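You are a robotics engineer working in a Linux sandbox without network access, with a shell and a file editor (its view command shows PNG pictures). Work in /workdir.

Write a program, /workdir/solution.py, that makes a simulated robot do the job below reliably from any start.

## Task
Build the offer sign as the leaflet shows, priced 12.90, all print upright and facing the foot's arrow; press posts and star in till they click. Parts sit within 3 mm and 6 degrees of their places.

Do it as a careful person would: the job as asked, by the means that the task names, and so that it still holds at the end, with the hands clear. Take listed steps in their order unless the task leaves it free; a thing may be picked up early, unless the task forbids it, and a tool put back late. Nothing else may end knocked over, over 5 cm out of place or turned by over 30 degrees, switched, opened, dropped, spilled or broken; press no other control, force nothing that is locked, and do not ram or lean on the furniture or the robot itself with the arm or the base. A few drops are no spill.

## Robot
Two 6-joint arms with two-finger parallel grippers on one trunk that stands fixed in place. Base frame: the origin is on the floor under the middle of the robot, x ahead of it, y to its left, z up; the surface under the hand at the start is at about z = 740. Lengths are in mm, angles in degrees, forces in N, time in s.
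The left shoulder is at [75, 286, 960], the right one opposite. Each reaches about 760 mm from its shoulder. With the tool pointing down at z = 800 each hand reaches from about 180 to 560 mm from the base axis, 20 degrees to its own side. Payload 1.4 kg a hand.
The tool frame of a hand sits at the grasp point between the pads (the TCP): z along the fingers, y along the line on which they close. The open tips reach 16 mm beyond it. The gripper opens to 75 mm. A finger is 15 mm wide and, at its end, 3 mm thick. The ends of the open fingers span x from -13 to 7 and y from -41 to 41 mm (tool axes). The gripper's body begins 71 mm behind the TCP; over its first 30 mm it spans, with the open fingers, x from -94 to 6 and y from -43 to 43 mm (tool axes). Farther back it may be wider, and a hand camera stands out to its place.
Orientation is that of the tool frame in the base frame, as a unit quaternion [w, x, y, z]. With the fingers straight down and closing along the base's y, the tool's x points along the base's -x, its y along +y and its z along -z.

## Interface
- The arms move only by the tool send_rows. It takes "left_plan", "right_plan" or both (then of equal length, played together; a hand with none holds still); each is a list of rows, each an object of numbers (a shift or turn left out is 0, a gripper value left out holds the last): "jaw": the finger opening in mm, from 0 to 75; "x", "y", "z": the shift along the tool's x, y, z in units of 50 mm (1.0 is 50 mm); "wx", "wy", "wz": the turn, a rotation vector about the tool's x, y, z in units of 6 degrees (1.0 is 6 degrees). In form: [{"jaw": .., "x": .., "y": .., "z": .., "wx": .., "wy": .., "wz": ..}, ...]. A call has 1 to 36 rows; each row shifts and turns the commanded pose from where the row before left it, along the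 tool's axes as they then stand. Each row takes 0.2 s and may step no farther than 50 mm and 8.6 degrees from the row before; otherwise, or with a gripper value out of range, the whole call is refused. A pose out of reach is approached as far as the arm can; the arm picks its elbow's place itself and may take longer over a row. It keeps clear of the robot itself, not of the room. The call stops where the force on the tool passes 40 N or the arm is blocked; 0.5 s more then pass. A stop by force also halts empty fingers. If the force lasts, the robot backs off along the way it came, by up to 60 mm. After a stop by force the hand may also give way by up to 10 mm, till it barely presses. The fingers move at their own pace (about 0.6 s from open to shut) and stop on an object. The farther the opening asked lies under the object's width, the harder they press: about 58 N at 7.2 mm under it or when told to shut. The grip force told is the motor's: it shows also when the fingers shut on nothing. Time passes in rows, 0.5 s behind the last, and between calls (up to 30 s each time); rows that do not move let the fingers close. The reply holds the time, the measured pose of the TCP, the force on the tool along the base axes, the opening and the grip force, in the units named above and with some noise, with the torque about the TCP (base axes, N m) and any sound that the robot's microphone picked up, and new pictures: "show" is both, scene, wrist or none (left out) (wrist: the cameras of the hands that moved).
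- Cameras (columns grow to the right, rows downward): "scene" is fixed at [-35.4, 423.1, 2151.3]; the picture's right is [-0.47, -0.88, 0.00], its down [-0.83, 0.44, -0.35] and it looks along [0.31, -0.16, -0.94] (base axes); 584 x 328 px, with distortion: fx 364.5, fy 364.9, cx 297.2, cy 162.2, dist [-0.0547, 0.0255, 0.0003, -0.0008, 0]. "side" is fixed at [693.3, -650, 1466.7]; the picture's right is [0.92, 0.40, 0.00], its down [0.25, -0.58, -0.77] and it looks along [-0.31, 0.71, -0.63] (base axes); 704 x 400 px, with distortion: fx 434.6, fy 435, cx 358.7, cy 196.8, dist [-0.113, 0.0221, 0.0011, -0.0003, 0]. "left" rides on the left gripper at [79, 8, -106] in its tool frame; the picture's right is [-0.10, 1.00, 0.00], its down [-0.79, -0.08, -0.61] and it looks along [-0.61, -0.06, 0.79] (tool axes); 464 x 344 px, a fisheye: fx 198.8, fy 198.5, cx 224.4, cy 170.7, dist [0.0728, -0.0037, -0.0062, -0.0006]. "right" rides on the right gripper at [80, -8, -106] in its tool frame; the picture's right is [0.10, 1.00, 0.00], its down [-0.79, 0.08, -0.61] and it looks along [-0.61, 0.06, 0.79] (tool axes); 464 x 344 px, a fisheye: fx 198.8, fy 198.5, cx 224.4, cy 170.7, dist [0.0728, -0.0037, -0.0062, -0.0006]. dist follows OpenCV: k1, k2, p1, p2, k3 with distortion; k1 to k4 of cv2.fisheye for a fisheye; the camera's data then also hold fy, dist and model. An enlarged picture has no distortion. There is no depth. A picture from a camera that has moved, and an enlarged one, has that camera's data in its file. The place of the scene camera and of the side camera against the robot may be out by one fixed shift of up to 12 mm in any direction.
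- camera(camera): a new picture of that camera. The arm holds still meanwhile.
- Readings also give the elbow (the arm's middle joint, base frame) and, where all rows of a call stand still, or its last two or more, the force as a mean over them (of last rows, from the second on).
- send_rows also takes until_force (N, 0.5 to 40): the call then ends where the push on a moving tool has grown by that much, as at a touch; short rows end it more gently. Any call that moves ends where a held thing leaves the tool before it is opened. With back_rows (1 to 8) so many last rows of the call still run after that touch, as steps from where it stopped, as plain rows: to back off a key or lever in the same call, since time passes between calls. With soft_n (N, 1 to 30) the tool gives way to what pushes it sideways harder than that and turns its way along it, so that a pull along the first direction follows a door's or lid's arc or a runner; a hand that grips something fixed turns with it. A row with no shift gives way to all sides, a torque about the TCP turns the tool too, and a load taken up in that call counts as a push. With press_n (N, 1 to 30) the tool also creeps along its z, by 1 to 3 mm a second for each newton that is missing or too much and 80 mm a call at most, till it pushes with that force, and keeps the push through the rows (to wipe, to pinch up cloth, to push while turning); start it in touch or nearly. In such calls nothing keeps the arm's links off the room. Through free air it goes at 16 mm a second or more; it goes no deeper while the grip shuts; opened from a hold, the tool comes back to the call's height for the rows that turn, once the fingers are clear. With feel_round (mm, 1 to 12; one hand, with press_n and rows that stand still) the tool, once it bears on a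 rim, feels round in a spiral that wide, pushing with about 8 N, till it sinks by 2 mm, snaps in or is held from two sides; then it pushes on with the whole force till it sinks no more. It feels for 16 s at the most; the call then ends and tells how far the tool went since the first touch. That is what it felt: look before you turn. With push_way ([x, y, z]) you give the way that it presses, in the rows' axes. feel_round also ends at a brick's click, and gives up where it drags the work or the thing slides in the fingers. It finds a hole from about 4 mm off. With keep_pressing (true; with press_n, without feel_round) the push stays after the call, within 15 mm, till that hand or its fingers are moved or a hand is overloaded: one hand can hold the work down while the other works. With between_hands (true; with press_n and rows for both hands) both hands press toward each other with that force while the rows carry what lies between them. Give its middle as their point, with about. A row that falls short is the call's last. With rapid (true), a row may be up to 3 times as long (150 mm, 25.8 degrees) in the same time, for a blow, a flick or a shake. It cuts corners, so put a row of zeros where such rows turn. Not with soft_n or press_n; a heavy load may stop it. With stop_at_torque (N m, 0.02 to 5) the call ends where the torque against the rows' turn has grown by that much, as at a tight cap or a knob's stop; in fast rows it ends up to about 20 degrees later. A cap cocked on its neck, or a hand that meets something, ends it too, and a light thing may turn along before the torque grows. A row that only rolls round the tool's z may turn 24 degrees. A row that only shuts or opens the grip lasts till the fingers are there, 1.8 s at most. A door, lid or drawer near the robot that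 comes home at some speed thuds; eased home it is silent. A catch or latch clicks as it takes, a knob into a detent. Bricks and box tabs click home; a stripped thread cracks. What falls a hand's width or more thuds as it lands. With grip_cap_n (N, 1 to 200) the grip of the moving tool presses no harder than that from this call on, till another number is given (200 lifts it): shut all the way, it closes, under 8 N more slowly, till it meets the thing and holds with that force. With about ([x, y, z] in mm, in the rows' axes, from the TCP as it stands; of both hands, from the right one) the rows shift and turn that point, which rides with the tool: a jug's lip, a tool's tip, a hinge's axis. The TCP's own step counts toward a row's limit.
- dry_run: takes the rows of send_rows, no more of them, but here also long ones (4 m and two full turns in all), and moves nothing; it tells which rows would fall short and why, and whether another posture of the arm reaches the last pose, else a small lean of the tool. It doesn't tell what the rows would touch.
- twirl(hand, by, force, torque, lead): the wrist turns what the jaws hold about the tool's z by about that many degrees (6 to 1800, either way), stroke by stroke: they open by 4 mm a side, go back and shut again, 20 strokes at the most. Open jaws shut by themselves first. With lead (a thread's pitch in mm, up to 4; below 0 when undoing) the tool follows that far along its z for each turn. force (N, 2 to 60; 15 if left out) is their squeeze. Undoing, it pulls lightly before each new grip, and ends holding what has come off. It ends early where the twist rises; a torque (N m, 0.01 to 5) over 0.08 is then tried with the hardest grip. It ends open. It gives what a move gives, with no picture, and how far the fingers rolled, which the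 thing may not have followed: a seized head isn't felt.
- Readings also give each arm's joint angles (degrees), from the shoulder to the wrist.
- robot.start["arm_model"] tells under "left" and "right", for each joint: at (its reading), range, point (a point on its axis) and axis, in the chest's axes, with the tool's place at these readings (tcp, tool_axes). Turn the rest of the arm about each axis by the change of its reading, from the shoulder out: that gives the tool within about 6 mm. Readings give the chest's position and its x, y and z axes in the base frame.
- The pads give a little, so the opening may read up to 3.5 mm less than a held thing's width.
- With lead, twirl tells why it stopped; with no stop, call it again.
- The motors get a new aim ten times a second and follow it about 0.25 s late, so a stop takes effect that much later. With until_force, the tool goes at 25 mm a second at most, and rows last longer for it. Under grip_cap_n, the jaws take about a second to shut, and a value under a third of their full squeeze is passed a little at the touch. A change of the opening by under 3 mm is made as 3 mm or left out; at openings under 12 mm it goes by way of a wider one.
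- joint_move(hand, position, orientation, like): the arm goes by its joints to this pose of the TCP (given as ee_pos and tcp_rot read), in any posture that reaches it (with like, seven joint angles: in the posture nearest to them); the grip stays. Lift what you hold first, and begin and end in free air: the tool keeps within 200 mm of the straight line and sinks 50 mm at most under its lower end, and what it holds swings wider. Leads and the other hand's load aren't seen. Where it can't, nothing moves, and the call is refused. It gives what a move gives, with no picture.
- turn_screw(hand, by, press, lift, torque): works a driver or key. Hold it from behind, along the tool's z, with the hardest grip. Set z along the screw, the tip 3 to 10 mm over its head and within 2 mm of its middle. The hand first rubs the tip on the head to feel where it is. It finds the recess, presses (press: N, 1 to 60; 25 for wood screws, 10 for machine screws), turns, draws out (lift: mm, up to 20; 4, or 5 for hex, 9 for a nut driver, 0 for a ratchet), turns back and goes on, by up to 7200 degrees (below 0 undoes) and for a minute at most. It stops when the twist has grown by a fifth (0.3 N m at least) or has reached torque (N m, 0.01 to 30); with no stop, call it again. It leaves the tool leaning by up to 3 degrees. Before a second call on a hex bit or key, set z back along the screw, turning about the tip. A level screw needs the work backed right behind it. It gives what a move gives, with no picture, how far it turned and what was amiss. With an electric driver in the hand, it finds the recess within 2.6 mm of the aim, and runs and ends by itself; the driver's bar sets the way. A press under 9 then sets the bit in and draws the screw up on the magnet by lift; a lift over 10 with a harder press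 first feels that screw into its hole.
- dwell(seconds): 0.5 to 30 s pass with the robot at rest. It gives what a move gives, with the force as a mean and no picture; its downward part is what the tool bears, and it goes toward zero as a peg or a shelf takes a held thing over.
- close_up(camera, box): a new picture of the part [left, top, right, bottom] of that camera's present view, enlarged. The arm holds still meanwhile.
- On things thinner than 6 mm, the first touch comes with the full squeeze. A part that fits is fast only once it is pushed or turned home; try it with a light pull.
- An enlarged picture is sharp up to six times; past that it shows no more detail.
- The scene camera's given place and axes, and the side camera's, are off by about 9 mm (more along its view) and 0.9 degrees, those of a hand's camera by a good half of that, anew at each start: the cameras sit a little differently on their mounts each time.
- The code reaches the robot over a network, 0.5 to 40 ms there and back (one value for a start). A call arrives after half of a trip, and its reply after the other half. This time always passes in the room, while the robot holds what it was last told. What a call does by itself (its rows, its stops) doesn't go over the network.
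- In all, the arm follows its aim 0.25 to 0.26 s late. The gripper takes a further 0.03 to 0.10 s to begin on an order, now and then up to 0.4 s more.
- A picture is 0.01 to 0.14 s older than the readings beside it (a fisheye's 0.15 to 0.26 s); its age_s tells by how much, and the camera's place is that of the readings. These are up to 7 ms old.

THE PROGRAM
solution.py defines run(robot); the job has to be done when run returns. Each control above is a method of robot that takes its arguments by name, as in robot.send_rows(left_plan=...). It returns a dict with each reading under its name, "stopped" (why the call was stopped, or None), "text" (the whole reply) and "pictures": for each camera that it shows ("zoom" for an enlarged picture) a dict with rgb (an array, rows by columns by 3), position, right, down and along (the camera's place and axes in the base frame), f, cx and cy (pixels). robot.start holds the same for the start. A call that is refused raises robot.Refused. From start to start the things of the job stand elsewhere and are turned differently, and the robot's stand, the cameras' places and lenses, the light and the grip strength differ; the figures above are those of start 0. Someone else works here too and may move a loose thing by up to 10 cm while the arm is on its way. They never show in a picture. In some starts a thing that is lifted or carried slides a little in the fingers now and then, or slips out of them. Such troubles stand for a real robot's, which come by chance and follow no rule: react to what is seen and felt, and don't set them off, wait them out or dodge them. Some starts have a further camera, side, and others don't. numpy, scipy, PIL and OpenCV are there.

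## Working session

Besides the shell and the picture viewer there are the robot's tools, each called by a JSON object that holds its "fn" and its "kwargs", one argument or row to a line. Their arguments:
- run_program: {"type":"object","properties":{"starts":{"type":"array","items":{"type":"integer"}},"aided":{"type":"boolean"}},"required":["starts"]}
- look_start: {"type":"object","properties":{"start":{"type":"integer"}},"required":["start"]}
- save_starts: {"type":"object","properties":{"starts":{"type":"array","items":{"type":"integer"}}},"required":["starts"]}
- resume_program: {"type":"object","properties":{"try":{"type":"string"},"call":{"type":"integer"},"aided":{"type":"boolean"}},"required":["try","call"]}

Start 0 reads:
time_s: 0.0
left_ee_pos: [261.9, 72.9, 1001.0]
left_tcp_rot: [-0.001, 0.003, 1.0, -0.005]
left_ft_force: [0.4, -0.6, -0.4]
left_torque: [-0.02, -0.02, 0.04]
left_gripper_width: 75.0
left_grasp_force: 0.1
left_joint angles: [42.5, 13.7, 0.0, 84.4, 81.6, 89.5, 42.2]
left_elbow: [121.2, 244.0, 1215.9]
right_ee_pos: [297.8, -151.3, 979.7]
right_tcp_rot: [0.002, -0.001, 1.0, 0.006]
right_ft_force: [-0.4, 0.0, 0.3]
right_torque: [0.0, 0.01, 0.01]
right_gripper_width: 75.0
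right_grasp_force: 0.1
right_joint angles: [27.6, 9.6, 0.0, 94.2, 75.7, 89.5, 27.5]
right_elbow: [117.0, -269.9, 1219.8]
chest position: [0.3, 0.1, 960.1]
chest axes: [[1.0, 0.0, 0.0], [0.0, 1.0, 0.0], [0.0, 0.0, 1.0]]
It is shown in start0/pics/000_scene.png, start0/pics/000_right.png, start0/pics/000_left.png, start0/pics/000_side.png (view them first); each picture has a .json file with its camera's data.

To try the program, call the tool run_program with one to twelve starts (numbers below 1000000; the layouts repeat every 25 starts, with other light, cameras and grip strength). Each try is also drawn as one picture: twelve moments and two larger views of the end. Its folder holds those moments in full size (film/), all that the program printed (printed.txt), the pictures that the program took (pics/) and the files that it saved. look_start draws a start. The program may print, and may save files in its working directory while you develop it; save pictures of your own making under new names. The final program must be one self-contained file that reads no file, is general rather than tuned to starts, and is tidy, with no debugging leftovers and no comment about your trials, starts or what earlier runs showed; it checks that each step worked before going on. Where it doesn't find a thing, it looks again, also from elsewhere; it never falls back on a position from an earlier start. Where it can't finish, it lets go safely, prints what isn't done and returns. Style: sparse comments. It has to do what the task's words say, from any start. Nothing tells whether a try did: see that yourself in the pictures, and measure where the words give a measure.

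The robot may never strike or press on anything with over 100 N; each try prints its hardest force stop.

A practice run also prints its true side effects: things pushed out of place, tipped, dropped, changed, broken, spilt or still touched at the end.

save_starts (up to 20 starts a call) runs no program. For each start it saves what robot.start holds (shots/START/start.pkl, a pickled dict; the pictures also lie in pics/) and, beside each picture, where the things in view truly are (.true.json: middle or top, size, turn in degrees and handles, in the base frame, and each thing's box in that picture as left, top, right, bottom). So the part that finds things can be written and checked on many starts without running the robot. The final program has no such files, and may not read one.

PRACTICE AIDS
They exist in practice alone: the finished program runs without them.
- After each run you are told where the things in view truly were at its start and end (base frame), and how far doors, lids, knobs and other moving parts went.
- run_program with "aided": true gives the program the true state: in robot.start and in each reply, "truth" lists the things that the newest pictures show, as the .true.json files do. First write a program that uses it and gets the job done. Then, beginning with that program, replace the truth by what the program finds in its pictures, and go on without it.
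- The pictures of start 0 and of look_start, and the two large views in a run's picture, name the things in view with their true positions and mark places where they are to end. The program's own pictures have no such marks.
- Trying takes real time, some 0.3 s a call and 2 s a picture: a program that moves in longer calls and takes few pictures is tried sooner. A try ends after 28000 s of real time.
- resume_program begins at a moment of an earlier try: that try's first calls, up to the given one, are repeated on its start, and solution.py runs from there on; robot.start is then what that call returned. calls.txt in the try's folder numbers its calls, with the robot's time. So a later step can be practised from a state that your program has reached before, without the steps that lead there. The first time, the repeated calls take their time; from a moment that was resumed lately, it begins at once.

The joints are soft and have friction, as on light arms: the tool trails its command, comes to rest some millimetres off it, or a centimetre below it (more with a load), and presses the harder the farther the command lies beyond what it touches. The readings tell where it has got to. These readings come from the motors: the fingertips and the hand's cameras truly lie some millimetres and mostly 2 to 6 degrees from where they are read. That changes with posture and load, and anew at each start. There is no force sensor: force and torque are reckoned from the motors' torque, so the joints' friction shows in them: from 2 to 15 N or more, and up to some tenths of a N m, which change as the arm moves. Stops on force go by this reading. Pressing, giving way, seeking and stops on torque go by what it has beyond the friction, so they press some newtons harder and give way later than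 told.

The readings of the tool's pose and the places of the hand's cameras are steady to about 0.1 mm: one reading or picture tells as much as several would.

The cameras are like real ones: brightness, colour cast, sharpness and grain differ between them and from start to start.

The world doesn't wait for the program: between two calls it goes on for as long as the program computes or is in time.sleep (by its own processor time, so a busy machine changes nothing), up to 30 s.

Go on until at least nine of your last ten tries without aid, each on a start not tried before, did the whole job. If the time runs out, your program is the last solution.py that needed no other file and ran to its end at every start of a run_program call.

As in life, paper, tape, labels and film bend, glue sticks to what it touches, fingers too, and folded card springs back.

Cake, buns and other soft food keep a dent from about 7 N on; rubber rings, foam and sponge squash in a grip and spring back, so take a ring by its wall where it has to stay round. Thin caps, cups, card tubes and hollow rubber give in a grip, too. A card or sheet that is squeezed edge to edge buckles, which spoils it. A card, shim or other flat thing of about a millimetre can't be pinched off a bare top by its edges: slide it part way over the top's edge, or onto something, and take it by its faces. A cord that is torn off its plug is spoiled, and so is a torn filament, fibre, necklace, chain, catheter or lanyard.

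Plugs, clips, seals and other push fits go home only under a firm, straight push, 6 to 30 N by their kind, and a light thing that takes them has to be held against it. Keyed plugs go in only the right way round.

```bash
cd /workdir; ls -laR . | head -50; for f in start0/pics/*.json; do echo $f; cat $f; echo; done; nproc; free -g; python3 -V; pip list 2>/dev/null
```

```text
.:
total 16
drwxr-xr-x  4 agent agent 4096 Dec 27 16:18 .
drwxr-xr-x 22 root  root  4096 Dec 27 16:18 ..
drwxr-xr-x  2 agent agent 4096 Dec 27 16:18 pics
drwxr-xr-x  3 agent agent 4096 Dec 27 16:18 start0

./pics:
total 8
drwxr-xr-x 2 agent agent 4096 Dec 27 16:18 .
drwxr-xr-x 4 agent agent 4096 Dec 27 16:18 ..

./start0:
total 12
drwxr-xr-x 3 agent agent 4096 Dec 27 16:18 .
drwxr-xr-x 4 agent agent 4096 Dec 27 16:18 ..
drwxr-xr-x 2 agent agent 4096 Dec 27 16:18 pics

./start0/pics:
total 1148
drwxr-xr-x 2 agent agent   4096 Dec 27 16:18 .
drwxr-xr-x 3 agent agent   4096 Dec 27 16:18 ..
-rw-r--r-- 1 agent agent    274 Jan  1  1970 000_left.json
-rw-r--r-- 1 agent agent 230592 Jan  1  1970 000_left.png
-rw-r--r-- 1 agent agent    275 Jan  1  1970 000_right.json
-rw-r--r-- 1 agent agent 254324 Jan  1  1970 000_right.png
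-rw-r--r-- 1 agent agent    276 Jan  1  1970 000_scene.json
-rw-r--r-- 1 agent agent 266923 Jan  1  1970 000_scene.png
-rw-r--r-- 1 agent agent    273 Jan  1  1970 000_side.json
-rw-r--r-- 1 agent agent 386174 Jan  1  1970 000_side.png
start0/pics/000_left.json
{"position": [183.5, 82.2, 1107.0], "right": [0.103, 0.9946, -0.0105], "down": [0.7884, -0.0753, 0.6105], "along": [0.6065, -0.0711, -0.7919], "f": 198.8, "cx": 224.4, "cy": 170.7, "fy": 198.5, "dist": [0.0728, -0.0037, -0.0062, -0.0006], "model": "fisheye", "age_s": 0.211}
start0/pics/000_right.json
{"position": [217.6, -160.3, 1085.9], "right": [-0.0986, 0.9951, 0.0117], "down": [0.7851, 0.0705, 0.6154], "along": [0.6116, 0.0698, -0.7881], "f": 198.8, "cx": 224.4, "cy": 170.7, "fy": 198.5, "dist": [0.0728, -0.0037, -0.0062, -0.0006], "model": "fisheye", "age_s": 0.222}
start0/pics/000_scene.json
{"position": [-35.4, 423.1, 2151.3], "right": [-0.4659, -0.8849, 0.0], "down": [-0.8292, 0.4366, -0.3491], "along": [0.3089, -0.1627, -0.9371], "f": 364.5, "cx": 297.2, "cy": 162.2, "fy": 364.9, "dist": [-0.0547, 0.0255, 0.0003, -0.0008, 0], "model": "radial", "age_s": 0.074}
start0/pics/000_side.json
{"position": [693.3, -650.0, 1466.7], "right": [0.9158, 0.4016, 0.0], "down": [0.2547, -0.5809, -0.7731], "along": [-0.3105, 0.708, -0.6343], "f": 434.6, "cx": 358.7, "cy": 196.8, "fy": 435.0, "dist": [-0.113, 0.0221, 0.0011, -0.0003, 0], "model": "radial", "age_s": 0.065}
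2
               total        used        free      shared  buff/cache   available
Mem:               3           0           3           0           0           3
Swap:              0           0           0
Python 3.13.15
```

View /workdir/start0/pics/000_scene.png

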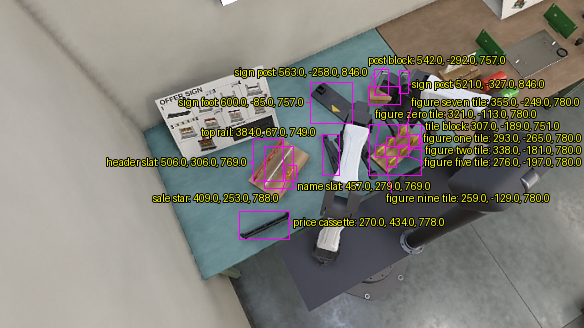

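View /workdir/start0/pics/000_right.png

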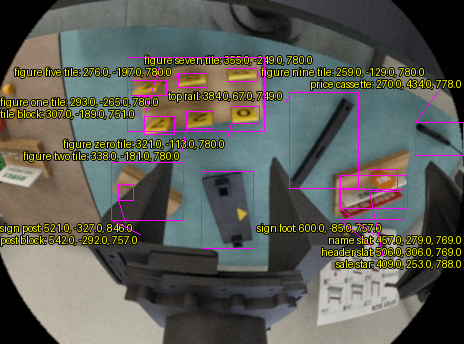

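View /workdir/start0/pics/000_left.png

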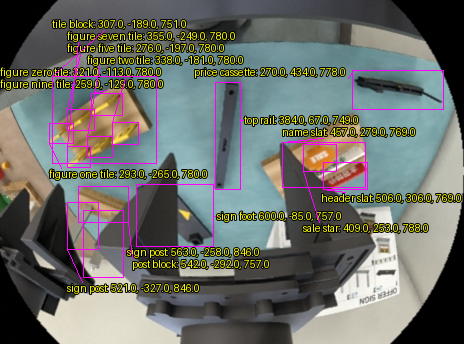

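View /workdir/start0/pics/000_side.png

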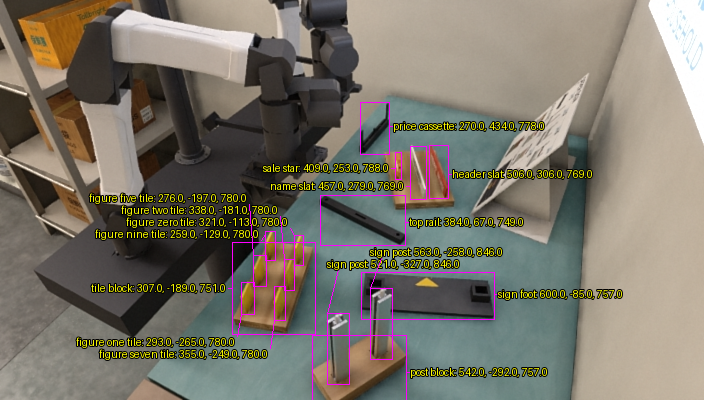

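{"fn": "save_starts", "kwargs": {
  "starts": [0,1,2,3,4,5,6,7,8,9,10,11,12]
}}

```text
shots/0: start.pkl, pics/000_scene.true.json, pics/000_right.true.json, pics/000_left.true.json, pics/000_side.true.json
shots/1: start.pkl, pics/000_scene.true.json, pics/000_right.true.json, pics/000_left.true.json, pics/000_side.true.json
shots/2: start.pkl, pics/000_scene.true.json, pics/000_right.true.json, pics/000_left.true.json, pics/000_side.true.json
shots/3: start.pkl, pics/000_scene.true.json, pics/000_right.true.json, pics/000_left.true.json, pics/000_side.true.json
shots/4: start.pkl, pics/000_scene.true.json, pics/000_right.true.json, pics/000_left.true.json, pics/000_side.true.json
shots/5: start.pkl, pics/000_scene.true.json, pics/000_right.true.json, pics/000_left.true.json, pics/000_side.true.json
shots/6: start.pkl, pics/000_scene.true.json, pics/000_right.true.json, pics/000_left.true.json, pics/000_side.true.json
shots/7: start.pkl, pics/000_scene.true.json, pics/000_right.true.json, pics/000_left.true.json, pics/000_side.true.json
shots/8: start.pkl, pics/000_scene.true.json, pics/000_right.true.json, pics/000_left.true.json, pics/000_side.true.json
shots/9: start.pkl, pics/000_scene.true.json, pics/000_right.true.json, pics/000_left.true.json, pics/000_side.true.json
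shots/10: start.pkl, pics/000_scene.true.json, pics/000_right.true.json, pics/000_left.true.json, pics/000_side.true.json
shots/11: start.pkl, pics/000_scene.true.json, pics/000_right.true.json, pics/000_left.true.json, pics/000_side.true.json
shots/12: start.pkl, pics/000_scene.true.json, pics/000_right.true.json, pics/000_left.true.json, pics/000_side.true.json
```

```bash
cd /workdir; python3 -c "
import numpy, scipy, cv2, PIL; print(numpy.__version__, scipy.__version__, cv2.__version__, PIL.__version__)"; ls -R shots | head -40; cat shots/0/pics/*side*.true.json
```

```text
2.3.5 1.16.1 4.12.0 12.3.0
shots:
0
1
10
11
12
2
3
4
5
6
7
8
9

shots/0:
pics
start.pkl

shots/0/pics:
000_left.json
000_left.png
000_left.true.json
000_right.json
000_right.png
000_right.true.json
000_scene.json
000_scene.png
000_scene.true.json
000_side.json
000_side.png
000_side.true.json

shots/1:
pics
start.pkl

shots/1/pics:
000_left.json
000_left.png
{"time_s": 0.0, "things": [{"name": "sign foot", "centre": [600.0, -85.0, 757.0], "size": [260.0, 90.0, 34.0], "yaw": -161.0, "tilt": 0, "foot_top_z": [740.0, 774.0], "box": [361, 272, 494, 319]}, {"name": "name slat", "centre": [457.0, 279.0, 769.0], "size": [199.0, 5.0, 42.0], "yaw": -62.0, "tilt": 0, "foot_top_z": [748.0, 790.0], "box": [410, 146, 426, 199]}, {"name": "header slat", "centre": [506.0, 306.0, 769.0], "size": [199.0, 5.0, 42.0], "yaw": -62.0, "tilt": 0, "foot_top_z": [748.0, 790.0], "box": [429, 145, 448, 198]}, {"name": "price cassette", "centre": [270.0, 434.0, 778.0], "size": [199.0, 18.0, 76.0], "yaw": -92.0, "tilt": 0, "foot_top_z": [740.0, 816.0], "box": [360, 102, 389, 154]}, {"name": "figure nine tile", "centre": [259.0, -129.0, 780.0], "size": [38.0, 5.0, 64.0], "yaw": -76.0, "tilt": 0, "foot_top_z": [748.0, 812.0],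 "box": [265, 231, 275, 260]}, {"name": "figure one tile", "centre": [293.0, -265.0, 780.0], "size": [38.0, 5.0, 64.0], "yaw": -76.0, "tilt": 0, "foot_top_z": [748.0, 812.0], "box": [241, 282, 254, 314]}, {"name": "figure zero tile", "centre": [321.0, -113.0, 780.0], "size": [38.0, 5.0, 64.0], "yaw": -76.0, "tilt": 0, "foot_top_z": [748.0, 812.0], "box": [294, 235, 303, 265]}, {"name": "figure two tile", "centre": [338.0, -181.0, 780.0], "size": [38.0, 5.0, 64.0], "yaw": -76.0, "tilt": 0, "foot_top_z": [748.0, 812.0], "box": [284, 259, 294, 290]}, {"name": "top rail", "centre": [384.0, 67.0, 749.0], "size": [240.0, 22.0, 18.0], "yaw": -12.0, "tilt": 0, "foot_top_z": [740.0, 758.0], "box": [320, 195, 405, 245]}, {"name": "sign post", "centre": [521.0, -327.0, 846.0], "size": [24.0, 18.0, 197.0], "yaw": -121.0, "tilt": 0, "foot_top_z": [748.0, 945.0], "box": [327, 313, 349, 384]}, {"name": "sign post", "centre": [563.0, -258.0, 846.0], "size": [24.0, 18.0, 197.0], "yaw": -121.0, "tilt": 0, "foot_top_z": [748.0, 945.0], "box": [370, 288, 392, 359]}, {"name": "sale star", "centre": [409.0, 253.0, 788.0], "size": [68.0, 5.0, 81.0], "yaw": -62.0, "tilt": 0, "foot_top_z": [748.0, 829.0], "box": [395, 152, 401, 179]}, {"name": "figure five tile", "centre": [276.0, -197.0, 780.0], "size": [38.0, 5.0, 64.0], "yaw": -76.0, "tilt": 0, "foot_top_z": [748.0, 812.0], "box": [253, 255, 266, 286]}, {"name": "figure seven tile", "centre": [355.0, -249.0, 780.0], "size": [38.0, 5.0, 64.0], "yaw": -76.0, "tilt": 0, "foot_top_z": [748.0, 812.0], "box": [274, 286, 285, 320]}, {"name": "tile block", "centre": [307.0, -189.0, 751.0], "size": [210.0, 105.0, 22.0], "yaw": -76.0, "tilt": 0, "foot_top_z": [740.0, 762.0], "box": [232, 242, 315, 334]}, {"name": "post block", "centre": [542.0, -292.0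, 757.0], "size": [150.0, 70.0, 34.0], "yaw": -121.0, "tilt": 0, "foot_top_z": [740.0, 774.0], "box": [312, 335, 406, 412]}]}
```

```bash
cd /workdir; python3 -c "
import pickle,pprint,numpy as np
d=pickle.load(open('shots/0/start.pkl','rb'))
for k,v in d.items():
    if k=='pictures':
        for c,p in v.items(): print(c,{a:(b.shape if a=='rgb' else b) for a,b in p.items()})
    else: print(k,v)
"
python3 - <<'E'
import json,glob
for s in range(13):
    th={}
    for f in glob.glob(f'/workdir/shots/{s}/pics/*.true.json'):
        for t in json.load(open(f))['things']:
            th[(t['name'],tuple(t['centre']))]=t
    print('--',s)
    for k,t in sorted(th.items()): print('  ',t['name'],t['centre'],t['size'],t['yaw'],t['tilt'],{a:b for a,b in t.items() if a not in('name','centre','size','yaw','tilt','box')})
E
```

```text
stopped None
text time_s: 0.0
left_ee_pos: [261.9, 72.9, 1001.0]
left_tcp_rot: [-0.001, 0.003, 1.0, -0.005]
left_ft_force: [0.4, -0.6, -0.4]
left_torque: [-0.02, -0.02, 0.04]
left_gripper_width: 75.0
left_grasp_force: 0.1
left_joint angles: [42.5, 13.7, 0.0, 84.4, 81.6, 89.5, 42.2]
left_elbow: [121.2, 244.0, 1215.9]
right_ee_pos: [297.8, -151.3, 979.7]
right_tcp_rot: [0.002, -0.001, 1.0, 0.006]
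right_ft_force: [-0.4, 0.0, 0.3]
right_torque: [0.0, 0.01, 0.01]
right_gripper_width: 75.0
right_grasp_force: 0.1
right_joint angles: [27.6, 9.6, 0.0, 94.2, 75.7, 89.5, 27.5]
right_elbow: [117.0, -269.9, 1219.8]
chest position: [0.3, 0.1, 960.1]
chest axes: [[1.0, 0.0, 0.0], [0.0, 1.0, 0.0], [0.0, 0.0, 1.0]]
time_s 0.0
left_ee_pos [261.9, 72.9, 1001.0]
left_tcp_rot [-0.001, 0.003, 1.0, -0.005]
left_ft_force [0.4, -0.6, -0.4]
left_torque [-0.02, -0.02, 0.04]
left_gripper_width 75.0
left_grasp_force 0.1
left_joint angles [42.5, 13.7, 0.0, 84.4, 81.6, 89.5, 42.2]
left_elbow [121.2, 244.0, 1215.9]
right_ee_pos [297.8, -151.3, 979.7]
right_tcp_rot [0.002, -0.001, 1.0, 0.006]
right_ft_force [-0.4, 0.0, 0.3]
right_torque [0.0, 0.01, 0.01]
right_gripper_width 75.0
right_grasp_force 0.1
right_joint angles [27.6, 9.6, 0.0, 94.2, 75.7, 89.5, 27.5]
right_elbow [117.0, -269.9, 1219.8]
chest position [0.3, 0.1, 960.1]
chest axes [[1.0, 0.0, 0.0], [0.0, 1.0, 0.0], [0.0, 0.0, 1.0]]
scene {'position': array([ -35.4,  423.1, 2151.3]), 'right': array([-0.4659, -0.8849,  0.    ]), 'down': array([-0.8292,  0.4366, -0.3491]), 'along': array([ 0.3089, -0.1627, -0.9371]), 'f': 364.5, 'cx': 297.2, 'cy': 162.2, 'fy': 364.9, 'dist': array([-0.0547,  0.0255,  0.0003, -0.0008,  0.    ]), 'model': 'radial', 'age_s': 0.074, 'rgb': (328, 584, 3)}
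right {'position': array([ 217.6, -160.3, 1085.9]), 'right': array([-0.0986,  0.9951,  0.0117]), 'down': array([0.7851, 0.0705, 0.6154]), 'along': array([ 0.6116,  0.0698, -0.7881]), 'f': 198.8, 'cx': 224.4, 'cy': 170.7, 'fy': 198.5, 'dist': array([ 0.0728, -0.0037, -0.0062, -0.0006]), 'model': 'fisheye', 'age_s': 0.222, 'rgb': (344, 464, 3)}
left {'position': array([ 183.5,   82.2, 1107. ]), 'right': array([ 0.103 ,  0.9946, -0.0105]), 'down': array([ 0.7884, -0.0753,  0.6105]), 'along': array([ 0.6065, -0.0711, -0.7919]), 'f': 198.8, 'cx': 224.4, 'cy': 170.7, 'fy': 198.5, 'dist': array([ 0.0728, -0.0037, -0.0062, -0.0006]), 'model': 'fisheye', 'age_s': 0.211, 'rgb': (344, 464, 3)}
side {'position': array([ 693.3, -650. , 1466.7]), 'right': array([0.9158, 0.4016, 0.    ]), 'down': array([ 0.2547, -0.5809, -0.7731]), 'along': array([-0.3105,  0.708 , -0.6343]), 'f': 434.6, 'cx': 358.7, 'cy': 196.8, 'fy': 435.0, 'dist': array([-0.113 ,  0.0221,  0.0011, -0.0003,  0.    ]), 'model': 'radial', 'age_s': 0.065, 'rgb': (400, 704, 3)}
arm_model {'left': {'at': [42.52, 13.75, 0.0, 84.37, 81.57, 89.48, 42.24], 'range': [[-148.0, 173.0], [-88.0, 118.0], [0.0, 0.0], [2.0, 175.0], [-88.0, 88.0], [2.0, 178.0], [-118.0, 118.0]], 'point': [[60.0, 300.0, -40.9], [74.7, 286.5, 0.0], [74.7, 286.5, 0.0], [121.0, 244.1, 256.4], [306.0, 74.4, 281.2], [335.4, 47.5, 207.4], [306.2, 73.8, 171.9]], 'axis': [[0.0, 0.0, -1.0], [0.6759, 0.737, 0.0], [0.0, 0.0, 0.0], [0.6759, 0.737, 0.0], [0.6759, 0.737, 0.0], [0.737, -0.6759, 0.0054], [0.0021, 0.0103, 0.9999]], 'slides': [False, False, False, False, False, False, False], 'tcp': [261.9, 72.7, 41.0], 'tool_axes': [[-1.0, 0.0049, 0.0021], [0.0049, 0.9999, -0.0103], [-0.0021, -0.0103, -0.9999]]}, 'right': {'at': [27.58, 9.62, 0.0, 94.17, 75.69, 89.5, 27.49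], 'range': [[-148.0, 173.0], [-88.0, 118.0], [0.0, 0.0], [2.0, 175.0], [-88.0, 88.0], [2.0, 178.0], [-118.0, 118.0]], 'point': [[60.0, -300.0, -40.9], [77.7, -290.7, 0.0], [77.7, -290.7, 0.0], [116.8, -270.3, 260.3], [340.4, -153.5, 260.1], [376.0, -134.9, 186.5], [341.1, -152.8, 150.8]], 'axis': [[0.0, 0.0, 1.0], [-0.4631, 0.8863, 0.0], [0.0, 0.0, 0.0], [-0.4631, 0.8863, 0.0], [-0.4631, 0.8863, 0.0], [-0.8863, -0.463, -0.009], [0.0039, 0.0118, -0.9999]], 'slides': [False, False, False, False, False, False, False], 'tcp': [297.7, -151.3, 19.7], 'tool_axes': [[-1.0, -0.0017, -0.004], [-0.0017, 0.9999, 0.0118], [0.0039, 0.0118, -0.9999]]}}
-- 0
   figure five tile [276.0, -197.0, 780.0] [38.0, 5.0, 64.0] -76.0 0 {'foot_top_z': [748.0, 812.0]}
   figure nine tile [259.0, -129.0, 780.0] [38.0, 5.0, 64.0] -76.0 0 {'foot_top_z': [748.0, 812.0]}
   figure one tile [293.0, -265.0, 780.0] [38.0, 5.0, 64.0] -76.0 0 {'foot_top_z': [748.0, 812.0]}
   figure seven tile [355.0, -249.0, 780.0] [38.0, 5.0, 64.0] -76.0 0 {'foot_top_z': [748.0, 812.0]}
   figure two tile [338.0, -181.0, 780.0] [38.0, 5.0, 64.0] -76.0 0 {'foot_top_z': [748.0, 812.0]}
   figure zero tile [321.0, -113.0, 780.0] [38.0, 5.0, 64.0] -76.0 0 {'foot_top_z': [748.0, 812.0]}
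   header slat [506.0, 306.0, 769.0] [199.0, 5.0, 42.0] -62.0 0 {'foot_top_z': [748.0, 790.0]}
   name slat [457.0, 279.0, 769.0] [199.0, 5.0, 42.0] -62.0 0 {'foot_top_z': [748.0, 790.0]}
   post block [542.0, -292.0, 757.0] [150.0, 70.0, 34.0] -121.0 0 {'foot_top_z': [740.0, 774.0]}
   price cassette [270.0, 434.0, 778.0] [199.0, 18.0, 76.0] -92.0 0 {'foot_top_z': [740.0, 816.0]}
   sale star [409.0, 253.0, 788.0] [68.0, 5.0, 81.0] -62.0 0 {'foot_top_z': [748.0, 829.0]}
   sign foot [600.0, -85.0, 757.0] [260.0, 90.0, 34.0] -161.0 0 {'foot_top_z': [740.0, 774.0]}
   sign post [521.0, -327.0, 846.0] [24.0, 18.0, 197.0] -121.0 0 {'foot_top_z': [748.0, 945.0]}
   sign post [563.0, -258.0, 846.0] [24.0, 18.0, 197.0] -121.0 0 {'foot_top_z': [748.0, 945.0]}
   tile block [307.0, -189.0, 751.0] [210.0, 105.0, 22.0] -76.0 0 {'foot_top_z': [740.0, 762.0]}
   top rail [384.0, 67.0, 749.0] [240.0, 22.0, 18.0] -12.0 0 {'foot_top_z': [740.0, 758.0]}
-- 1
   figure five tile [481.0, -285.0, 780.0] [38.0, 5.0, 64.0] -87.0 0 {'foot_top_z': [748.0, 812.0]}
   figure nine tile [477.0, -215.0, 780.0] [38.0, 5.0, 64.0] -87.0 0 {'foot_top_z': [748.0, 812.0]}
   figure one tile [484.0, -355.0, 780.0] [38.0, 5.0, 64.0] -87.0 0 {'foot_top_z': [748.0, 812.0]}
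   figure seven tile [548.0, -351.0, 780.0] [38.0, 5.0, 64.0] -87.0 0 {'foot_top_z': [748.0, 812.0]}
   figure two tile [544.0, -281.0, 780.0] [38.0, 5.0, 64.0] -87.0 0 {'foot_top_z': [748.0, 812.0]}
   figure zero tile [541.0, -212.0, 780.0] [38.0, 5.0, 64.0] -87.0 0 {'foot_top_z': [748.0, 812.0]}
   header slat [575.0, 389.0, 769.0] [199.0, 5.0, 42.0] -77.0 0 {'foot_top_z': [748.0, 790.0]}
   name slat [522.0, 376.0, 769.0] [199.0, 5.0, 42.0] -77.0 0 {'foot_top_z': [748.0, 790.0]}
   price cassette [359.0, 323.0, 778.0] [199.0, 18.0, 76.0] -77.0 0 {'foot_top_z': [740.0, 816.0]}
   sale star [468.0, 363.0, 788.0] [68.0, 5.0, 81.0] -77.0 0 {'foot_top_z': [748.0, 829.0]}
   sign foot [463.0, 50.0, 757.0] [260.0, 90.0, 34.0] 78.0 0 {'foot_top_z': [740.0, 774.0]}
   sign post [703.0, -273.0, 846.0] [24.0, 18.0, 197.0] -127.0 0 {'foot_top_z': [748.0, 945.0]}
   sign post [751.0, -208.0, 846.0] [24.0, 18.0, 197.0] -127.0 0 {'foot_top_z': [748.0, 945.0]}
   slat block [522.0, 376.0, 750.0] [230.0, 150.0, 20.0] -77.0 0 {'foot_top_z': [740.0, 760.0]}
   tile block [513.0, -283.0, 751.0] [210.0, 105.0, 22.0] -87.0 0 {'foot_top_z': [740.0, 762.0]}
   top rail [314.0, 8.0, 749.0] [240.0, 22.0, 18.0] -104.0 0 {'foot_top_z': [740.0, 758.0]}
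-- 2
   end cap [349.0, -632.0, 751.0] [22.0, 22.0, 20.0] -178.0 90 {'foot_top_z': [740.0, 762.0]}
   end cap [409.0, -632.0, 751.0] [22.0, 22.0, 20.0] -178.0 90 {'foot_top_z': [740.0, 762.0]}
   figure five tile [459.0, -243.0, 780.0] [38.0, 5.0, 64.0] -77.0 0 {'foot_top_z': [748.0, 812.0]}
   figure nine tile [443.0, -175.0, 780.0] [38.0, 5.0, 64.0] -77.0 0 {'foot_top_z': [748.0, 812.0]}
   figure one tile [475.0, -311.0, 780.0] [38.0, 5.0, 64.0] -77.0 0 {'foot_top_z': [748.0, 812.0]}
   figure seven tile [537.0, -296.0, 780.0] [38.0, 5.0, 64.0] -77.0 0 {'foot_top_z': [748.0, 812.0]}
   figure two tile [521.0, -228.0, 780.0] [38.0, 5.0, 64.0] -77.0 0 {'foot_top_z': [748.0, 812.0]}
   figure zero tile [505.0, -160.0, 780.0] [38.0, 5.0, 64.0] -77.0 0 {'foot_top_z': [748.0, 812.0]}
   header slat [558.0, 416.0, 769.0] [199.0, 5.0, 42.0] -100.0 0 {'foot_top_z': [748.0, 790.0]}
   name slat [504.0, 426.0, 769.0] [199.0, 5.0, 42.0] -100.0 0 {'foot_top_z': [748.0, 790.0]}
   price cassette [357.0, 371.0, 778.0] [199.0, 18.0, 76.0] -90.0 0 {'foot_top_z': [740.0, 816.0]}
   sale star [449.0, 435.0, 788.0] [68.0, 5.0, 81.0] -100.0 0 {'foot_top_z': [748.0, 829.0]}
   sign foot [467.0, 113.0, 757.0] [260.0, 90.0, 34.0] 90.0 0 {'foot_top_z': [740.0, 774.0]}
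   sign post [668.0, -201.0, 846.0] [24.0, 18.0, 197.0] -89.0 0 {'foot_top_z': [748.0, 945.0]}
   sign post [669.0, -281.0, 846.0] [24.0, 18.0, 197.0] -89.0 0 {'foot_top_z': [748.0, 945.0]}
   top rail [331.0, 98.0, 749.0] [240.0, 22.0, 18.0] 79.0 0 {'foot_top_z': [740.0, 758.0]}
-- 3
   figure five tile [413.0, -253.0, 780.0] [38.0, 5.0, 64.0] -79.0 0 {'foot_top_z': [748.0, 812.0]}
   figure nine tile [400.0, -184.0, 780.0] [38.0, 5.0, 64.0] -79.0 0 {'foot_top_z': [748.0, 812.0]}
   figure one tile [427.0, -322.0, 780.0] [38.0, 5.0, 64.0] -79.0 0 {'foot_top_z': [748.0, 812.0]}
   figure seven tile [490.0, -309.0, 780.0] [38.0, 5.0, 64.0] -79.0 0 {'foot_top_z': [748.0, 812.0]}
   figure two tile [476.0, -241.0, 780.0] [38.0, 5.0, 64.0] -79.0 0 {'foot_top_z': [748.0, 812.0]}
   figure zero tile [463.0, -172.0, 780.0] [38.0, 5.0, 64.0] -79.0 0 {'foot_top_z': [748.0, 812.0]}
   header slat [598.0, 452.0, 769.0] [199.0, 5.0, 42.0] -70.0 0 {'foot_top_z': [748.0, 790.0]}
   name slat [547.0, 434.0, 769.0] [199.0, 5.0, 42.0] -70.0 0 {'foot_top_z': [748.0, 790.0]}
   price cassette [378.0, 407.0, 778.0] [199.0, 18.0, 76.0] -76.0 0 {'foot_top_z': [740.0, 816.0]}
   sale star [495.0, 415.0, 788.0] [68.0, 5.0, 81.0] -70.0 0 {'foot_top_z': [748.0, 829.0]}
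   sign foot [529.0, 158.0, 757.0] [260.0, 90.0, 34.0] -24.0 0 {'foot_top_z': [740.0, 774.0]}
   sign post [737.0, -314.0, 846.0] [24.0, 18.0, 197.0] -99.0 0 {'foot_top_z': [748.0, 945.0]}
   sign post [749.0, -235.0, 846.0] [24.0, 18.0, 197.0] -99.0 0 {'foot_top_z': [748.0, 945.0]}
   tile block [445.0, -247.0, 751.0] [210.0, 105.0, 22.0] -79.0 0 {'foot_top_z': [740.0, 762.0]}
   top rail [637.0, -144.0, 749.0] [240.0, 22.0, 18.0] -106.0 0 {'foot_top_z': [740.0, 758.0]}
-- 4
   end cap [349.0, -632.0, 751.0] [22.0, 22.0, 20.0] -178.0 90 {'foot_top_z': [740.0, 762.0]}
   end cap [409.0, -632.0, 751.0] [22.0, 22.0, 20.0] -178.0 90 {'foot_top_z': [740.0, 762.0]}
   figure five tile [426.0, -220.0, 780.0] [38.0, 5.0, 64.0] -88.0 0 {'foot_top_z': [748.0, 812.0]}
   figure nine tile [423.0, -150.0, 780.0] [38.0, 5.0, 64.0] -88.0 0 {'foot_top_z': [748.0, 812.0]}
   figure one tile [428.0, -290.0, 780.0] [38.0, 5.0, 64.0] -88.0 0 {'foot_top_z': [748.0, 812.0]}
   figure seven tile [492.0, -287.0, 780.0] [38.0, 5.0, 64.0] -88.0 0 {'foot_top_z': [748.0, 812.0]}
   figure two tile [490.0, -217.0, 780.0] [38.0, 5.0, 64.0] -88.0 0 {'foot_top_z': [748.0, 812.0]}
   figure zero tile [487.0, -147.0, 780.0] [38.0, 5.0, 64.0] -88.0 0 {'foot_top_z': [748.0, 812.0]}
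   header slat [522.0, 437.0, 769.0] [199.0, 5.0, 42.0] -79.0 0 {'foot_top_z': [748.0, 790.0]}
   name slat [468.0, 427.0, 769.0] [199.0, 5.0, 42.0] -79.0 0 {'foot_top_z': [748.0, 790.0]}
   price cassette [287.0, 373.0, 778.0] [199.0, 18.0, 76.0] -87.0 0 {'foot_top_z': [740.0, 816.0]}
   sale star [414.0, 416.0, 788.0] [68.0, 5.0, 81.0] -79.0 0 {'foot_top_z': [748.0, 829.0]}
   sign foot [549.0, 43.0, 757.0] [260.0, 90.0, 34.0] 147.0 0 {'foot_top_z': [740.0, 774.0]}
   sign post [618.0, -244.0, 846.0] [24.0, 18.0, 197.0] -57.0 0 {'foot_top_z': [748.0, 945.0]}
   sign post [662.0, -312.0, 846.0] [24.0, 18.0, 197.0] -57.0 0 {'foot_top_z': [748.0, 945.0]}
   top rail [293.0, -24.0, 749.0] [240.0, 22.0, 18.0] 81.0 0 {'foot_top_z': [740.0, 758.0]}
-- 5
   figure five tile [288.0, -249.0, 780.0] [38.0, 5.0, 64.0] -105.0 0 {'foot_top_z': [748.0, 812.0]}
   figure nine tile [307.0, -181.0, 780.0] [38.0, 5.0, 64.0] -105.0 0 {'foot_top_z': [748.0, 812.0]}
   figure one tile [270.0, -317.0, 780.0] [38.0, 5.0, 64.0] -105.0 0 {'foot_top_z': [748.0, 812.0]}
   figure seven tile [332.0, -333.0, 780.0] [38.0, 5.0, 64.0] -105.0 0 {'foot_top_z': [748.0, 812.0]}
   figure two tile [350.0, -266.0, 780.0] [38.0, 5.0, 64.0] -105.0 0 {'foot_top_z': [748.0, 812.0]}
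   figure zero tile [369.0, -198.0, 780.0] [38.0, 5.0, 64.0] -105.0 0 {'foot_top_z': [748.0, 812.0]}
   header slat [535.0, 288.0, 769.0] [199.0, 5.0, 42.0] -100.0 0 {'foot_top_z': [748.0, 790.0]}
   name slat [480.0, 297.0, 769.0] [199.0, 5.0, 42.0] -100.0 0 {'foot_top_z': [748.0, 790.0]}
   price cassette [239.0, 313.0, 778.0] [199.0, 18.0, 76.0] -96.0 0 {'foot_top_z': [740.0, 816.0]}
   sale star [426.0, 306.0, 788.0] [68.0, 5.0, 81.0] -100.0 0 {'foot_top_z': [748.0, 829.0]}
   sign foot [340.0, 16.0, 757.0] [260.0, 90.0, 34.0] 43.0 0 {'foot_top_z': [740.0, 774.0]}
   sign post [659.0, -181.0, 846.0] [24.0, 18.0, 197.0] -64.0 0 {'foot_top_z': [748.0, 945.0]}
   sign post [695.0, -253.0, 846.0] [24.0, 18.0, 197.0] -64.0 0 {'foot_top_z': [748.0, 945.0]}
   slat block [480.0, 297.0, 750.0] [230.0, 150.0, 20.0] -100.0 0 {'foot_top_z': [740.0, 760.0]}
   tile block [319.0, -257.0, 751.0] [210.0, 105.0, 22.0] -105.0 0 {'foot_top_z': [740.0, 762.0]}
   top rail [555.0, -90.0, 749.0] [240.0, 22.0, 18.0] 100.0 0 {'foot_top_z': [740.0, 758.0]}
-- 6
   figure five tile [422.0, -331.0, 780.0] [38.0, 5.0, 64.0] -92.0 0 {'foot_top_z': [748.0, 812.0]}
   figure nine tile [425.0, -261.0, 780.0] [38.0, 5.0, 64.0] -92.0 0 {'foot_top_z': [748.0, 812.0]}
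   figure one tile [419.0, -401.0, 780.0] [38.0, 5.0, 64.0] -92.0 0 {'foot_top_z': [748.0, 812.0]}
   figure seven tile [482.0, -404.0, 780.0] [38.0, 5.0, 64.0] -92.0 0 {'foot_top_z': [748.0, 812.0]}
   figure two tile [485.0, -334.0, 780.0] [38.0, 5.0, 64.0] -92.0 0 {'foot_top_z': [748.0, 812.0]}
   figure zero tile [488.0, -264.0, 780.0] [38.0, 5.0, 64.0] -92.0 0 {'foot_top_z': [748.0, 812.0]}
   header slat [609.0, 267.0, 769.0] [199.0, 5.0, 42.0] -94.0 0 {'foot_top_z': [748.0, 790.0]}
   name slat [554.0, 270.0, 769.0] [199.0, 5.0, 42.0] -94.0 0 {'foot_top_z': [748.0, 790.0]}
   price cassette [436.0, 280.0, 778.0] [199.0, 18.0, 76.0] -95.0 0 {'foot_top_z': [740.0, 816.0]}
   sale star [499.0, 274.0, 788.0] [68.0, 5.0, 81.0] -94.0 0 {'foot_top_z': [748.0, 829.0]}
   sign foot [546.0, -121.0, 757.0] [260.0, 90.0, 34.0] 163.0 0 {'foot_top_z': [740.0, 774.0]}
   sign post [643.0, -470.0, 846.0] [24.0, 18.0, 197.0] -129.0 0 {'foot_top_z': [748.0, 945.0]}
   sign post [693.0, -408.0, 846.0] [24.0, 18.0, 197.0] -129.0 0 {'foot_top_z': [748.0, 945.0]}
   slat block [554.0, 270.0, 750.0] [230.0, 150.0, 20.0] -94.0 0 {'foot_top_z': [740.0, 760.0]}
   tile block [454.0, -332.0, 751.0] [210.0, 105.0, 22.0] -92.0 0 {'foot_top_z': [740.0, 762.0]}
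   top rail [526.0, 63.0, 749.0] [240.0, 22.0, 18.0] 8.0 0 {'foot_top_z': [740.0, 758.0]}
-- 7
   end cap [349.0, -582.0, 751.0] [22.0, 22.0, 20.0] -178.0 90 {'foot_top_z': [740.0, 762.0]}
   end cap [409.0, -582.0, 751.0] [22.0, 22.0, 20.0] -178.0 90 {'foot_top_z': [740.0, 762.0]}
   figure five tile [380.0, -186.0, 780.0] [38.0, 5.0, 64.0] -93.0 0 {'foot_top_z': [748.0, 812.0]}
   figure nine tile [384.0, -116.0, 780.0] [38.0, 5.0, 64.0] -93.0 0 {'foot_top_z': [748.0, 812.0]}
   figure one tile [376.0, -256.0, 780.0] [38.0, 5.0, 64.0] -93.0 0 {'foot_top_z': [748.0, 812.0]}
   figure seven tile [440.0, -260.0, 780.0] [38.0, 5.0, 64.0] -93.0 0 {'foot_top_z': [748.0, 812.0]}
   figure two tile [444.0, -190.0, 780.0] [38.0, 5.0, 64.0] -93.0 0 {'foot_top_z': [748.0, 812.0]}
   figure zero tile [448.0, -120.0, 780.0] [38.0, 5.0, 64.0] -93.0 0 {'foot_top_z': [748.0, 812.0]}
   header slat [592.0, 408.0, 769.0] [199.0, 5.0, 42.0] -107.0 0 {'foot_top_z': [748.0, 790.0]}
   name slat [539.0, 424.0, 769.0] [199.0, 5.0, 42.0] -107.0 0 {'foot_top_z': [748.0, 790.0]}
   price cassette [385.0, 451.0, 778.0] [199.0, 18.0, 76.0] -85.0 0 {'foot_top_z': [740.0, 816.0]}
   sale star [487.0, 440.0, 788.0] [68.0, 5.0, 81.0] -107.0 0 {'foot_top_z': [748.0, 829.0]}
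   sign foot [535.0, 142.0, 757.0] [260.0, 90.0, 34.0] 51.0 0 {'foot_top_z': [740.0, 774.0]}
   sign post [569.0, -54.0, 846.0] [24.0, 18.0, 197.0] -71.0 0 {'foot_top_z': [748.0, 945.0]}
   sign post [596.0, -130.0, 846.0] [24.0, 18.0, 197.0] -71.0 0 {'foot_top_z': [748.0, 945.0]}
   top rail [340.0, 186.0, 749.0] [240.0, 22.0, 18.0] -96.0 0 {'foot_top_z': [740.0, 758.0]}
-- 8
   figure five tile [329.0, -262.0, 780.0] [38.0, 5.0, 64.0] -101.0 0 {'foot_top_z': [748.0, 812.0]}
   figure nine tile [342.0, -193.0, 780.0] [38.0, 5.0, 64.0] -101.0 0 {'foot_top_z': [748.0, 812.0]}
   figure one tile [315.0, -331.0, 780.0] [38.0, 5.0, 64.0] -101.0 0 {'foot_top_z': [748.0, 812.0]}
   figure seven tile [378.0, -343.0, 780.0] [38.0, 5.0, 64.0] -101.0 0 {'foot_top_z': [748.0, 812.0]}
   figure two tile [391.0, -274.0, 780.0] [38.0, 5.0, 64.0] -101.0 0 {'foot_top_z': [748.0, 812.0]}
   figure zero tile [405.0, -205.0, 780.0] [38.0, 5.0, 64.0] -101.0 0 {'foot_top_z': [748.0, 812.0]}
   header slat [515.0, 341.0, 769.0] [199.0, 5.0, 42.0] -84.0 0 {'foot_top_z': [748.0, 790.0]}
   name slat [461.0, 335.0, 769.0] [199.0, 5.0, 42.0] -84.0 0 {'foot_top_z': [748.0, 790.0]}
   post block [568.0, -295.0, 757.0] [150.0, 70.0, 34.0] -90.0 0 {'foot_top_z': [740.0, 774.0]}
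   price cassette [346.0, 300.0, 778.0] [199.0, 18.0, 76.0] -89.0 0 {'foot_top_z': [740.0, 816.0]}
   sale star [406.0, 329.0, 788.0] [68.0, 5.0, 81.0] -84.0 0 {'foot_top_z': [748.0, 829.0]}
   sign foot [487.0, -2.0, 757.0] [260.0, 90.0, 34.0] 169.0 0 {'foot_top_z': [740.0, 774.0]}
   sign post [568.0, -335.0, 846.0] [24.0, 18.0, 197.0] -90.0 0 {'foot_top_z': [748.0, 945.0]}
   sign post [568.0, -255.0, 846.0] [24.0, 18.0, 197.0] -90.0 0 {'foot_top_z': [748.0, 945.0]}
   tile block [360.0, -268.0, 751.0] [210.0, 105.0, 22.0] -101.0 0 {'foot_top_z': [740.0, 762.0]}
   top rail [281.0, 301.0, 749.0] [240.0, 22.0, 18.0] 95.0 0 {'foot_top_z': [740.0, 758.0]}
-- 9
   figure five tile [433.0, -246.0, 780.0] [38.0, 5.0, 64.0] -62.0 0 {'foot_top_z': [748.0, 812.0]}
   figure nine tile [400.0, -184.0, 780.0] [38.0, 5.0, 64.0] -62.0 0 {'foot_top_z': [748.0, 812.0]}
   figure one tile [465.0, -308.0, 780.0] [38.0, 5.0, 64.0] -62.0 0 {'foot_top_z': [748.0, 812.0]}
   figure seven tile [522.0, -278.0, 780.0] [38.0, 5.0, 64.0] -62.0 0 {'foot_top_z': [748.0, 812.0]}
   figure two tile [490.0, -216.0, 780.0] [38.0, 5.0, 64.0] -62.0 0 {'foot_top_z': [748.0, 812.0]}
   figure zero tile [457.0, -154.0, 780.0] [38.0, 5.0, 64.0] -62.0 0 {'foot_top_z': [748.0, 812.0]}
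   header slat [528.0, 450.0, 769.0] [199.0, 5.0, 42.0] -65.0 0 {'foot_top_z': [748.0, 790.0]}
   name slat [478.0, 427.0, 769.0] [199.0, 5.0, 42.0] -65.0 0 {'foot_top_z': [748.0, 790.0]}
   price cassette [304.0, 296.0, 778.0] [199.0, 18.0, 76.0] -84.0 0 {'foot_top_z': [740.0, 816.0]}
   sale star [428.0, 404.0, 788.0] [68.0, 5.0, 81.0] -65.0 0 {'foot_top_z': [748.0, 829.0]}
   sign foot [540.0, 65.0, 757.0] [260.0, 90.0, 34.0] 58.0 0 {'foot_top_z': [740.0, 774.0]}
   sign post [705.0, -137.0, 846.0] [24.0, 18.0, 197.0] -58.0 0 {'foot_top_z': [748.0, 945.0]}
   sign post [748.0, -204.0, 846.0] [24.0, 18.0, 197.0] -58.0 0 {'foot_top_z': [748.0, 945.0]}
   slat block [478.0, 427.0, 750.0] [230.0, 150.0, 20.0] -65.0 0 {'foot_top_z': [740.0, 760.0]}
   tile block [461.0, -231.0, 751.0] [210.0, 105.0, 22.0] -62.0 0 {'foot_top_z': [740.0, 762.0]}
   top rail [385.0, 120.0, 749.0] [240.0, 22.0, 18.0] -91.0 0 {'foot_top_z': [740.0, 758.0]}
-- 10
   figure five tile [309.0, -228.0, 780.0] [38.0, 5.0, 64.0] -78.0 0 {'foot_top_z': [748.0, 812.0]}
   figure nine tile [295.0, -160.0, 780.0] [38.0, 5.0, 64.0] -78.0 0 {'foot_top_z': [748.0, 812.0]}
   figure one tile [324.0, -297.0, 780.0] [38.0, 5.0, 64.0] -78.0 0 {'foot_top_z': [748.0, 812.0]}
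   figure seven tile [387.0, -283.0, 780.0] [38.0, 5.0, 64.0] -78.0 0 {'foot_top_z': [748.0, 812.0]}
   figure two tile [372.0, -215.0, 780.0] [38.0, 5.0, 64.0] -78.0 0 {'foot_top_z': [748.0, 812.0]}
   figure zero tile [357.0, -146.0, 780.0] [38.0, 5.0, 64.0] -78.0 0 {'foot_top_z': [748.0, 812.0]}
   header slat [442.0, 278.0, 769.0] [199.0, 5.0, 42.0] -92.0 0 {'foot_top_z': [748.0, 790.0]}
   name slat [387.0, 280.0, 769.0] [199.0, 5.0, 42.0] -92.0 0 {'foot_top_z': [748.0, 790.0]}
   price cassette [278.0, 302.0, 778.0] [199.0, 18.0, 76.0] -89.0 0 {'foot_top_z': [740.0, 816.0]}
   sale star [332.0, 282.0, 788.0] [68.0, 5.0, 81.0] -92.0 0 {'foot_top_z': [748.0, 829.0]}
   sign foot [545.0, 202.0, 757.0] [260.0, 90.0, 34.0] 86.0 0 {'foot_top_z': [740.0, 774.0]}
   sign post [623.0, -336.0, 846.0] [24.0, 18.0, 197.0] -102.0 0 {'foot_top_z': [748.0, 945.0]}
   sign post [640.0, -258.0, 846.0] [24.0, 18.0, 197.0] -102.0 0 {'foot_top_z': [748.0, 945.0]}
   slat block [387.0, 280.0, 750.0] [230.0, 150.0, 20.0] -92.0 0 {'foot_top_z': [740.0, 760.0]}
   tile block [341.0, -222.0, 751.0] [210.0, 105.0, 22.0] -78.0 0 {'foot_top_z': [740.0, 762.0]}
   top rail [496.0, -155.0, 749.0] [240.0, 22.0, 18.0] 77.0 0 {'foot_top_z': [740.0, 758.0]}
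-- 11
   figure five tile [334.0, -208.0, 780.0] [38.0, 5.0, 64.0] -75.0 0 {'foot_top_z': [748.0, 812.0]}
   figure nine tile [316.0, -141.0, 780.0] [38.0, 5.0, 64.0] -75.0 0 {'foot_top_z': [748.0, 812.0]}
   figure one tile [353.0, -276.0, 780.0] [38.0, 5.0, 64.0] -75.0 0 {'foot_top_z': [748.0, 812.0]}
   figure seven tile [414.0, -259.0, 780.0] [38.0, 5.0, 64.0] -75.0 0 {'foot_top_z': [748.0, 812.0]}
   figure two tile [396.0, -191.0, 780.0] [38.0, 5.0, 64.0] -75.0 0 {'foot_top_z': [748.0, 812.0]}
   figure zero tile [377.0, -124.0, 780.0] [38.0, 5.0, 64.0] -75.0 0 {'foot_top_z': [748.0, 812.0]}
   header slat [504.0, 394.0, 769.0] [199.0, 5.0, 42.0] -90.0 0 {'foot_top_z': [748.0, 790.0]}
   name slat [449.0, 394.0, 769.0] [199.0, 5.0, 42.0] -90.0 0 {'foot_top_z': [748.0, 790.0]}
   price cassette [281.0, 411.0, 778.0] [199.0, 18.0, 76.0] -89.0 0 {'foot_top_z': [740.0, 816.0]}
   sale star [394.0, 394.0, 788.0] [68.0, 5.0, 81.0] -90.0 0 {'foot_top_z': [748.0, 829.0]}
   sign foot [421.0, 118.0, 757.0] [260.0, 90.0, 34.0] 89.0 0 {'foot_top_z': [740.0, 774.0]}
   sign post [623.0, -318.0, 846.0] [24.0, 18.0, 197.0] -90.0 0 {'foot_top_z': [748.0, 945.0]}
   sign post [623.0, -238.0, 846.0] [24.0, 18.0, 197.0] -90.0 0 {'foot_top_z': [748.0, 945.0]}
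   slat block [449.0, 394.0, 750.0] [230.0, 150.0, 20.0] -90.0 0 {'foot_top_z': [740.0, 760.0]}
   tile block [365.0, -200.0, 751.0] [210.0, 105.0, 22.0] -75.0 0 {'foot_top_z': [740.0, 762.0]}
   top rail [588.0, 229.0, 749.0] [240.0, 22.0, 18.0] -83.0 0 {'foot_top_z': [740.0, 758.0]}
-- 12
   figure five tile [386.0, -191.0, 780.0] [38.0, 5.0, 64.0] -89.0 0 {'foot_top_z': [748.0, 812.0]}
   figure nine tile [385.0, -121.0, 780.0] [38.0, 5.0, 64.0] -89.0 0 {'foot_top_z': [748.0, 812.0]}
   figure one tile [388.0, -261.0, 780.0] [38.0, 5.0, 64.0] -89.0 0 {'foot_top_z': [748.0, 812.0]}
   figure seven tile [452.0, -260.0, 780.0] [38.0, 5.0, 64.0] -89.0 0 {'foot_top_z': [748.0, 812.0]}
   figure two tile [450.0, -190.0, 780.0] [38.0, 5.0, 64.0] -89.0 0 {'foot_top_z': [748.0, 812.0]}
   figure zero tile [449.0, -120.0, 780.0] [38.0, 5.0, 64.0] -89.0 0 {'foot_top_z': [748.0, 812.0]}
   header slat [550.0, 278.0, 769.0] [199.0, 5.0, 42.0] -85.0 0 {'foot_top_z': [748.0, 790.0]}
   name slat [495.0, 272.0, 769.0] [199.0, 5.0, 42.0] -85.0 0 {'foot_top_z': [748.0, 790.0]}
   price cassette [376.0, 324.0, 778.0] [199.0, 18.0, 76.0] -95.0 0 {'foot_top_z': [740.0, 816.0]}
   sale star [441.0, 267.0, 788.0] [68.0, 5.0, 81.0] -85.0 0 {'foot_top_z': [748.0, 829.0]}
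   sign foot [723.0, -119.0, 757.0] [260.0, 90.0, 34.0] 173.0 0 {'foot_top_z': [740.0, 774.0]}
   sign post [555.0, -362.0, 846.0] [24.0, 18.0, 197.0] -64.0 0 {'foot_top_z': [748.0, 945.0]}
   sign post [590.0, -434.0, 846.0] [24.0, 18.0, 197.0] -64.0 0 {'foot_top_z': [748.0, 945.0]}
   slat block [495.0, 272.0, 750.0] [230.0, 150.0, 20.0] -85.0 0 {'foot_top_z': [740.0, 760.0]}
   tile block [418.0, -191.0, 751.0] [210.0, 105.0, 22.0] -89.0 0 {'foot_top_z': [740.0, 762.0]}
   top rail [399.0, 44.0, 749.0] [240.0, 22.0, 18.0] 173.0 0 {'foot_top_z': [740.0, 758.0]}
```

{"fn": "look_start", "kwargs": {
  "start": 1
}}

```text
time_s: 0.0
left_ee_pos: [310.9, 118.3, 979.3]
left_tcp_rot: [0.0, 0.002, 1.0, -0.005]
left_ft_force: [-0.5, -0.3, -0.2]
left_torque: [0.0, 0.01, 0.0]
left_gripper_width: 75.0
left_grasp_force: 0.0
left_joint angles: [31.4, 16.1, 0.0, 86.4, 77.3, 89.4, 31.2]
left_elbow: [139.1, 252.0, 1213.9]
right_ee_pos: [289.9, -163.6, 978.6]
right_tcp_rot: [0.0, -0.002, 1.0, 0.004]
right_ft_force: [-0.5, -0.1, -0.2]
right_torque: [0.0, 0.01, -0.01]
right_gripper_width: 75.0
right_grasp_force: 0.0
right_joint angles: [26.2, 7.2, 0.0, 97.2, 75.4, 89.5, 26.0]
right_elbow: [107.1, -276.8, 1222.1]
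chest position: [0.0, 0.2, 960.1]
chest axes: [[1.0, 0.0, 0.0], [0.0, 1.0, 0.0], [0.0, 0.0, 1.0]]
pictures: runs/002_start1/pics/000_scene.png, runs/002_start1/pics/000_right.png, runs/002_start1/pics/000_left.png, runs/002_start1/pics/000_side.png
```

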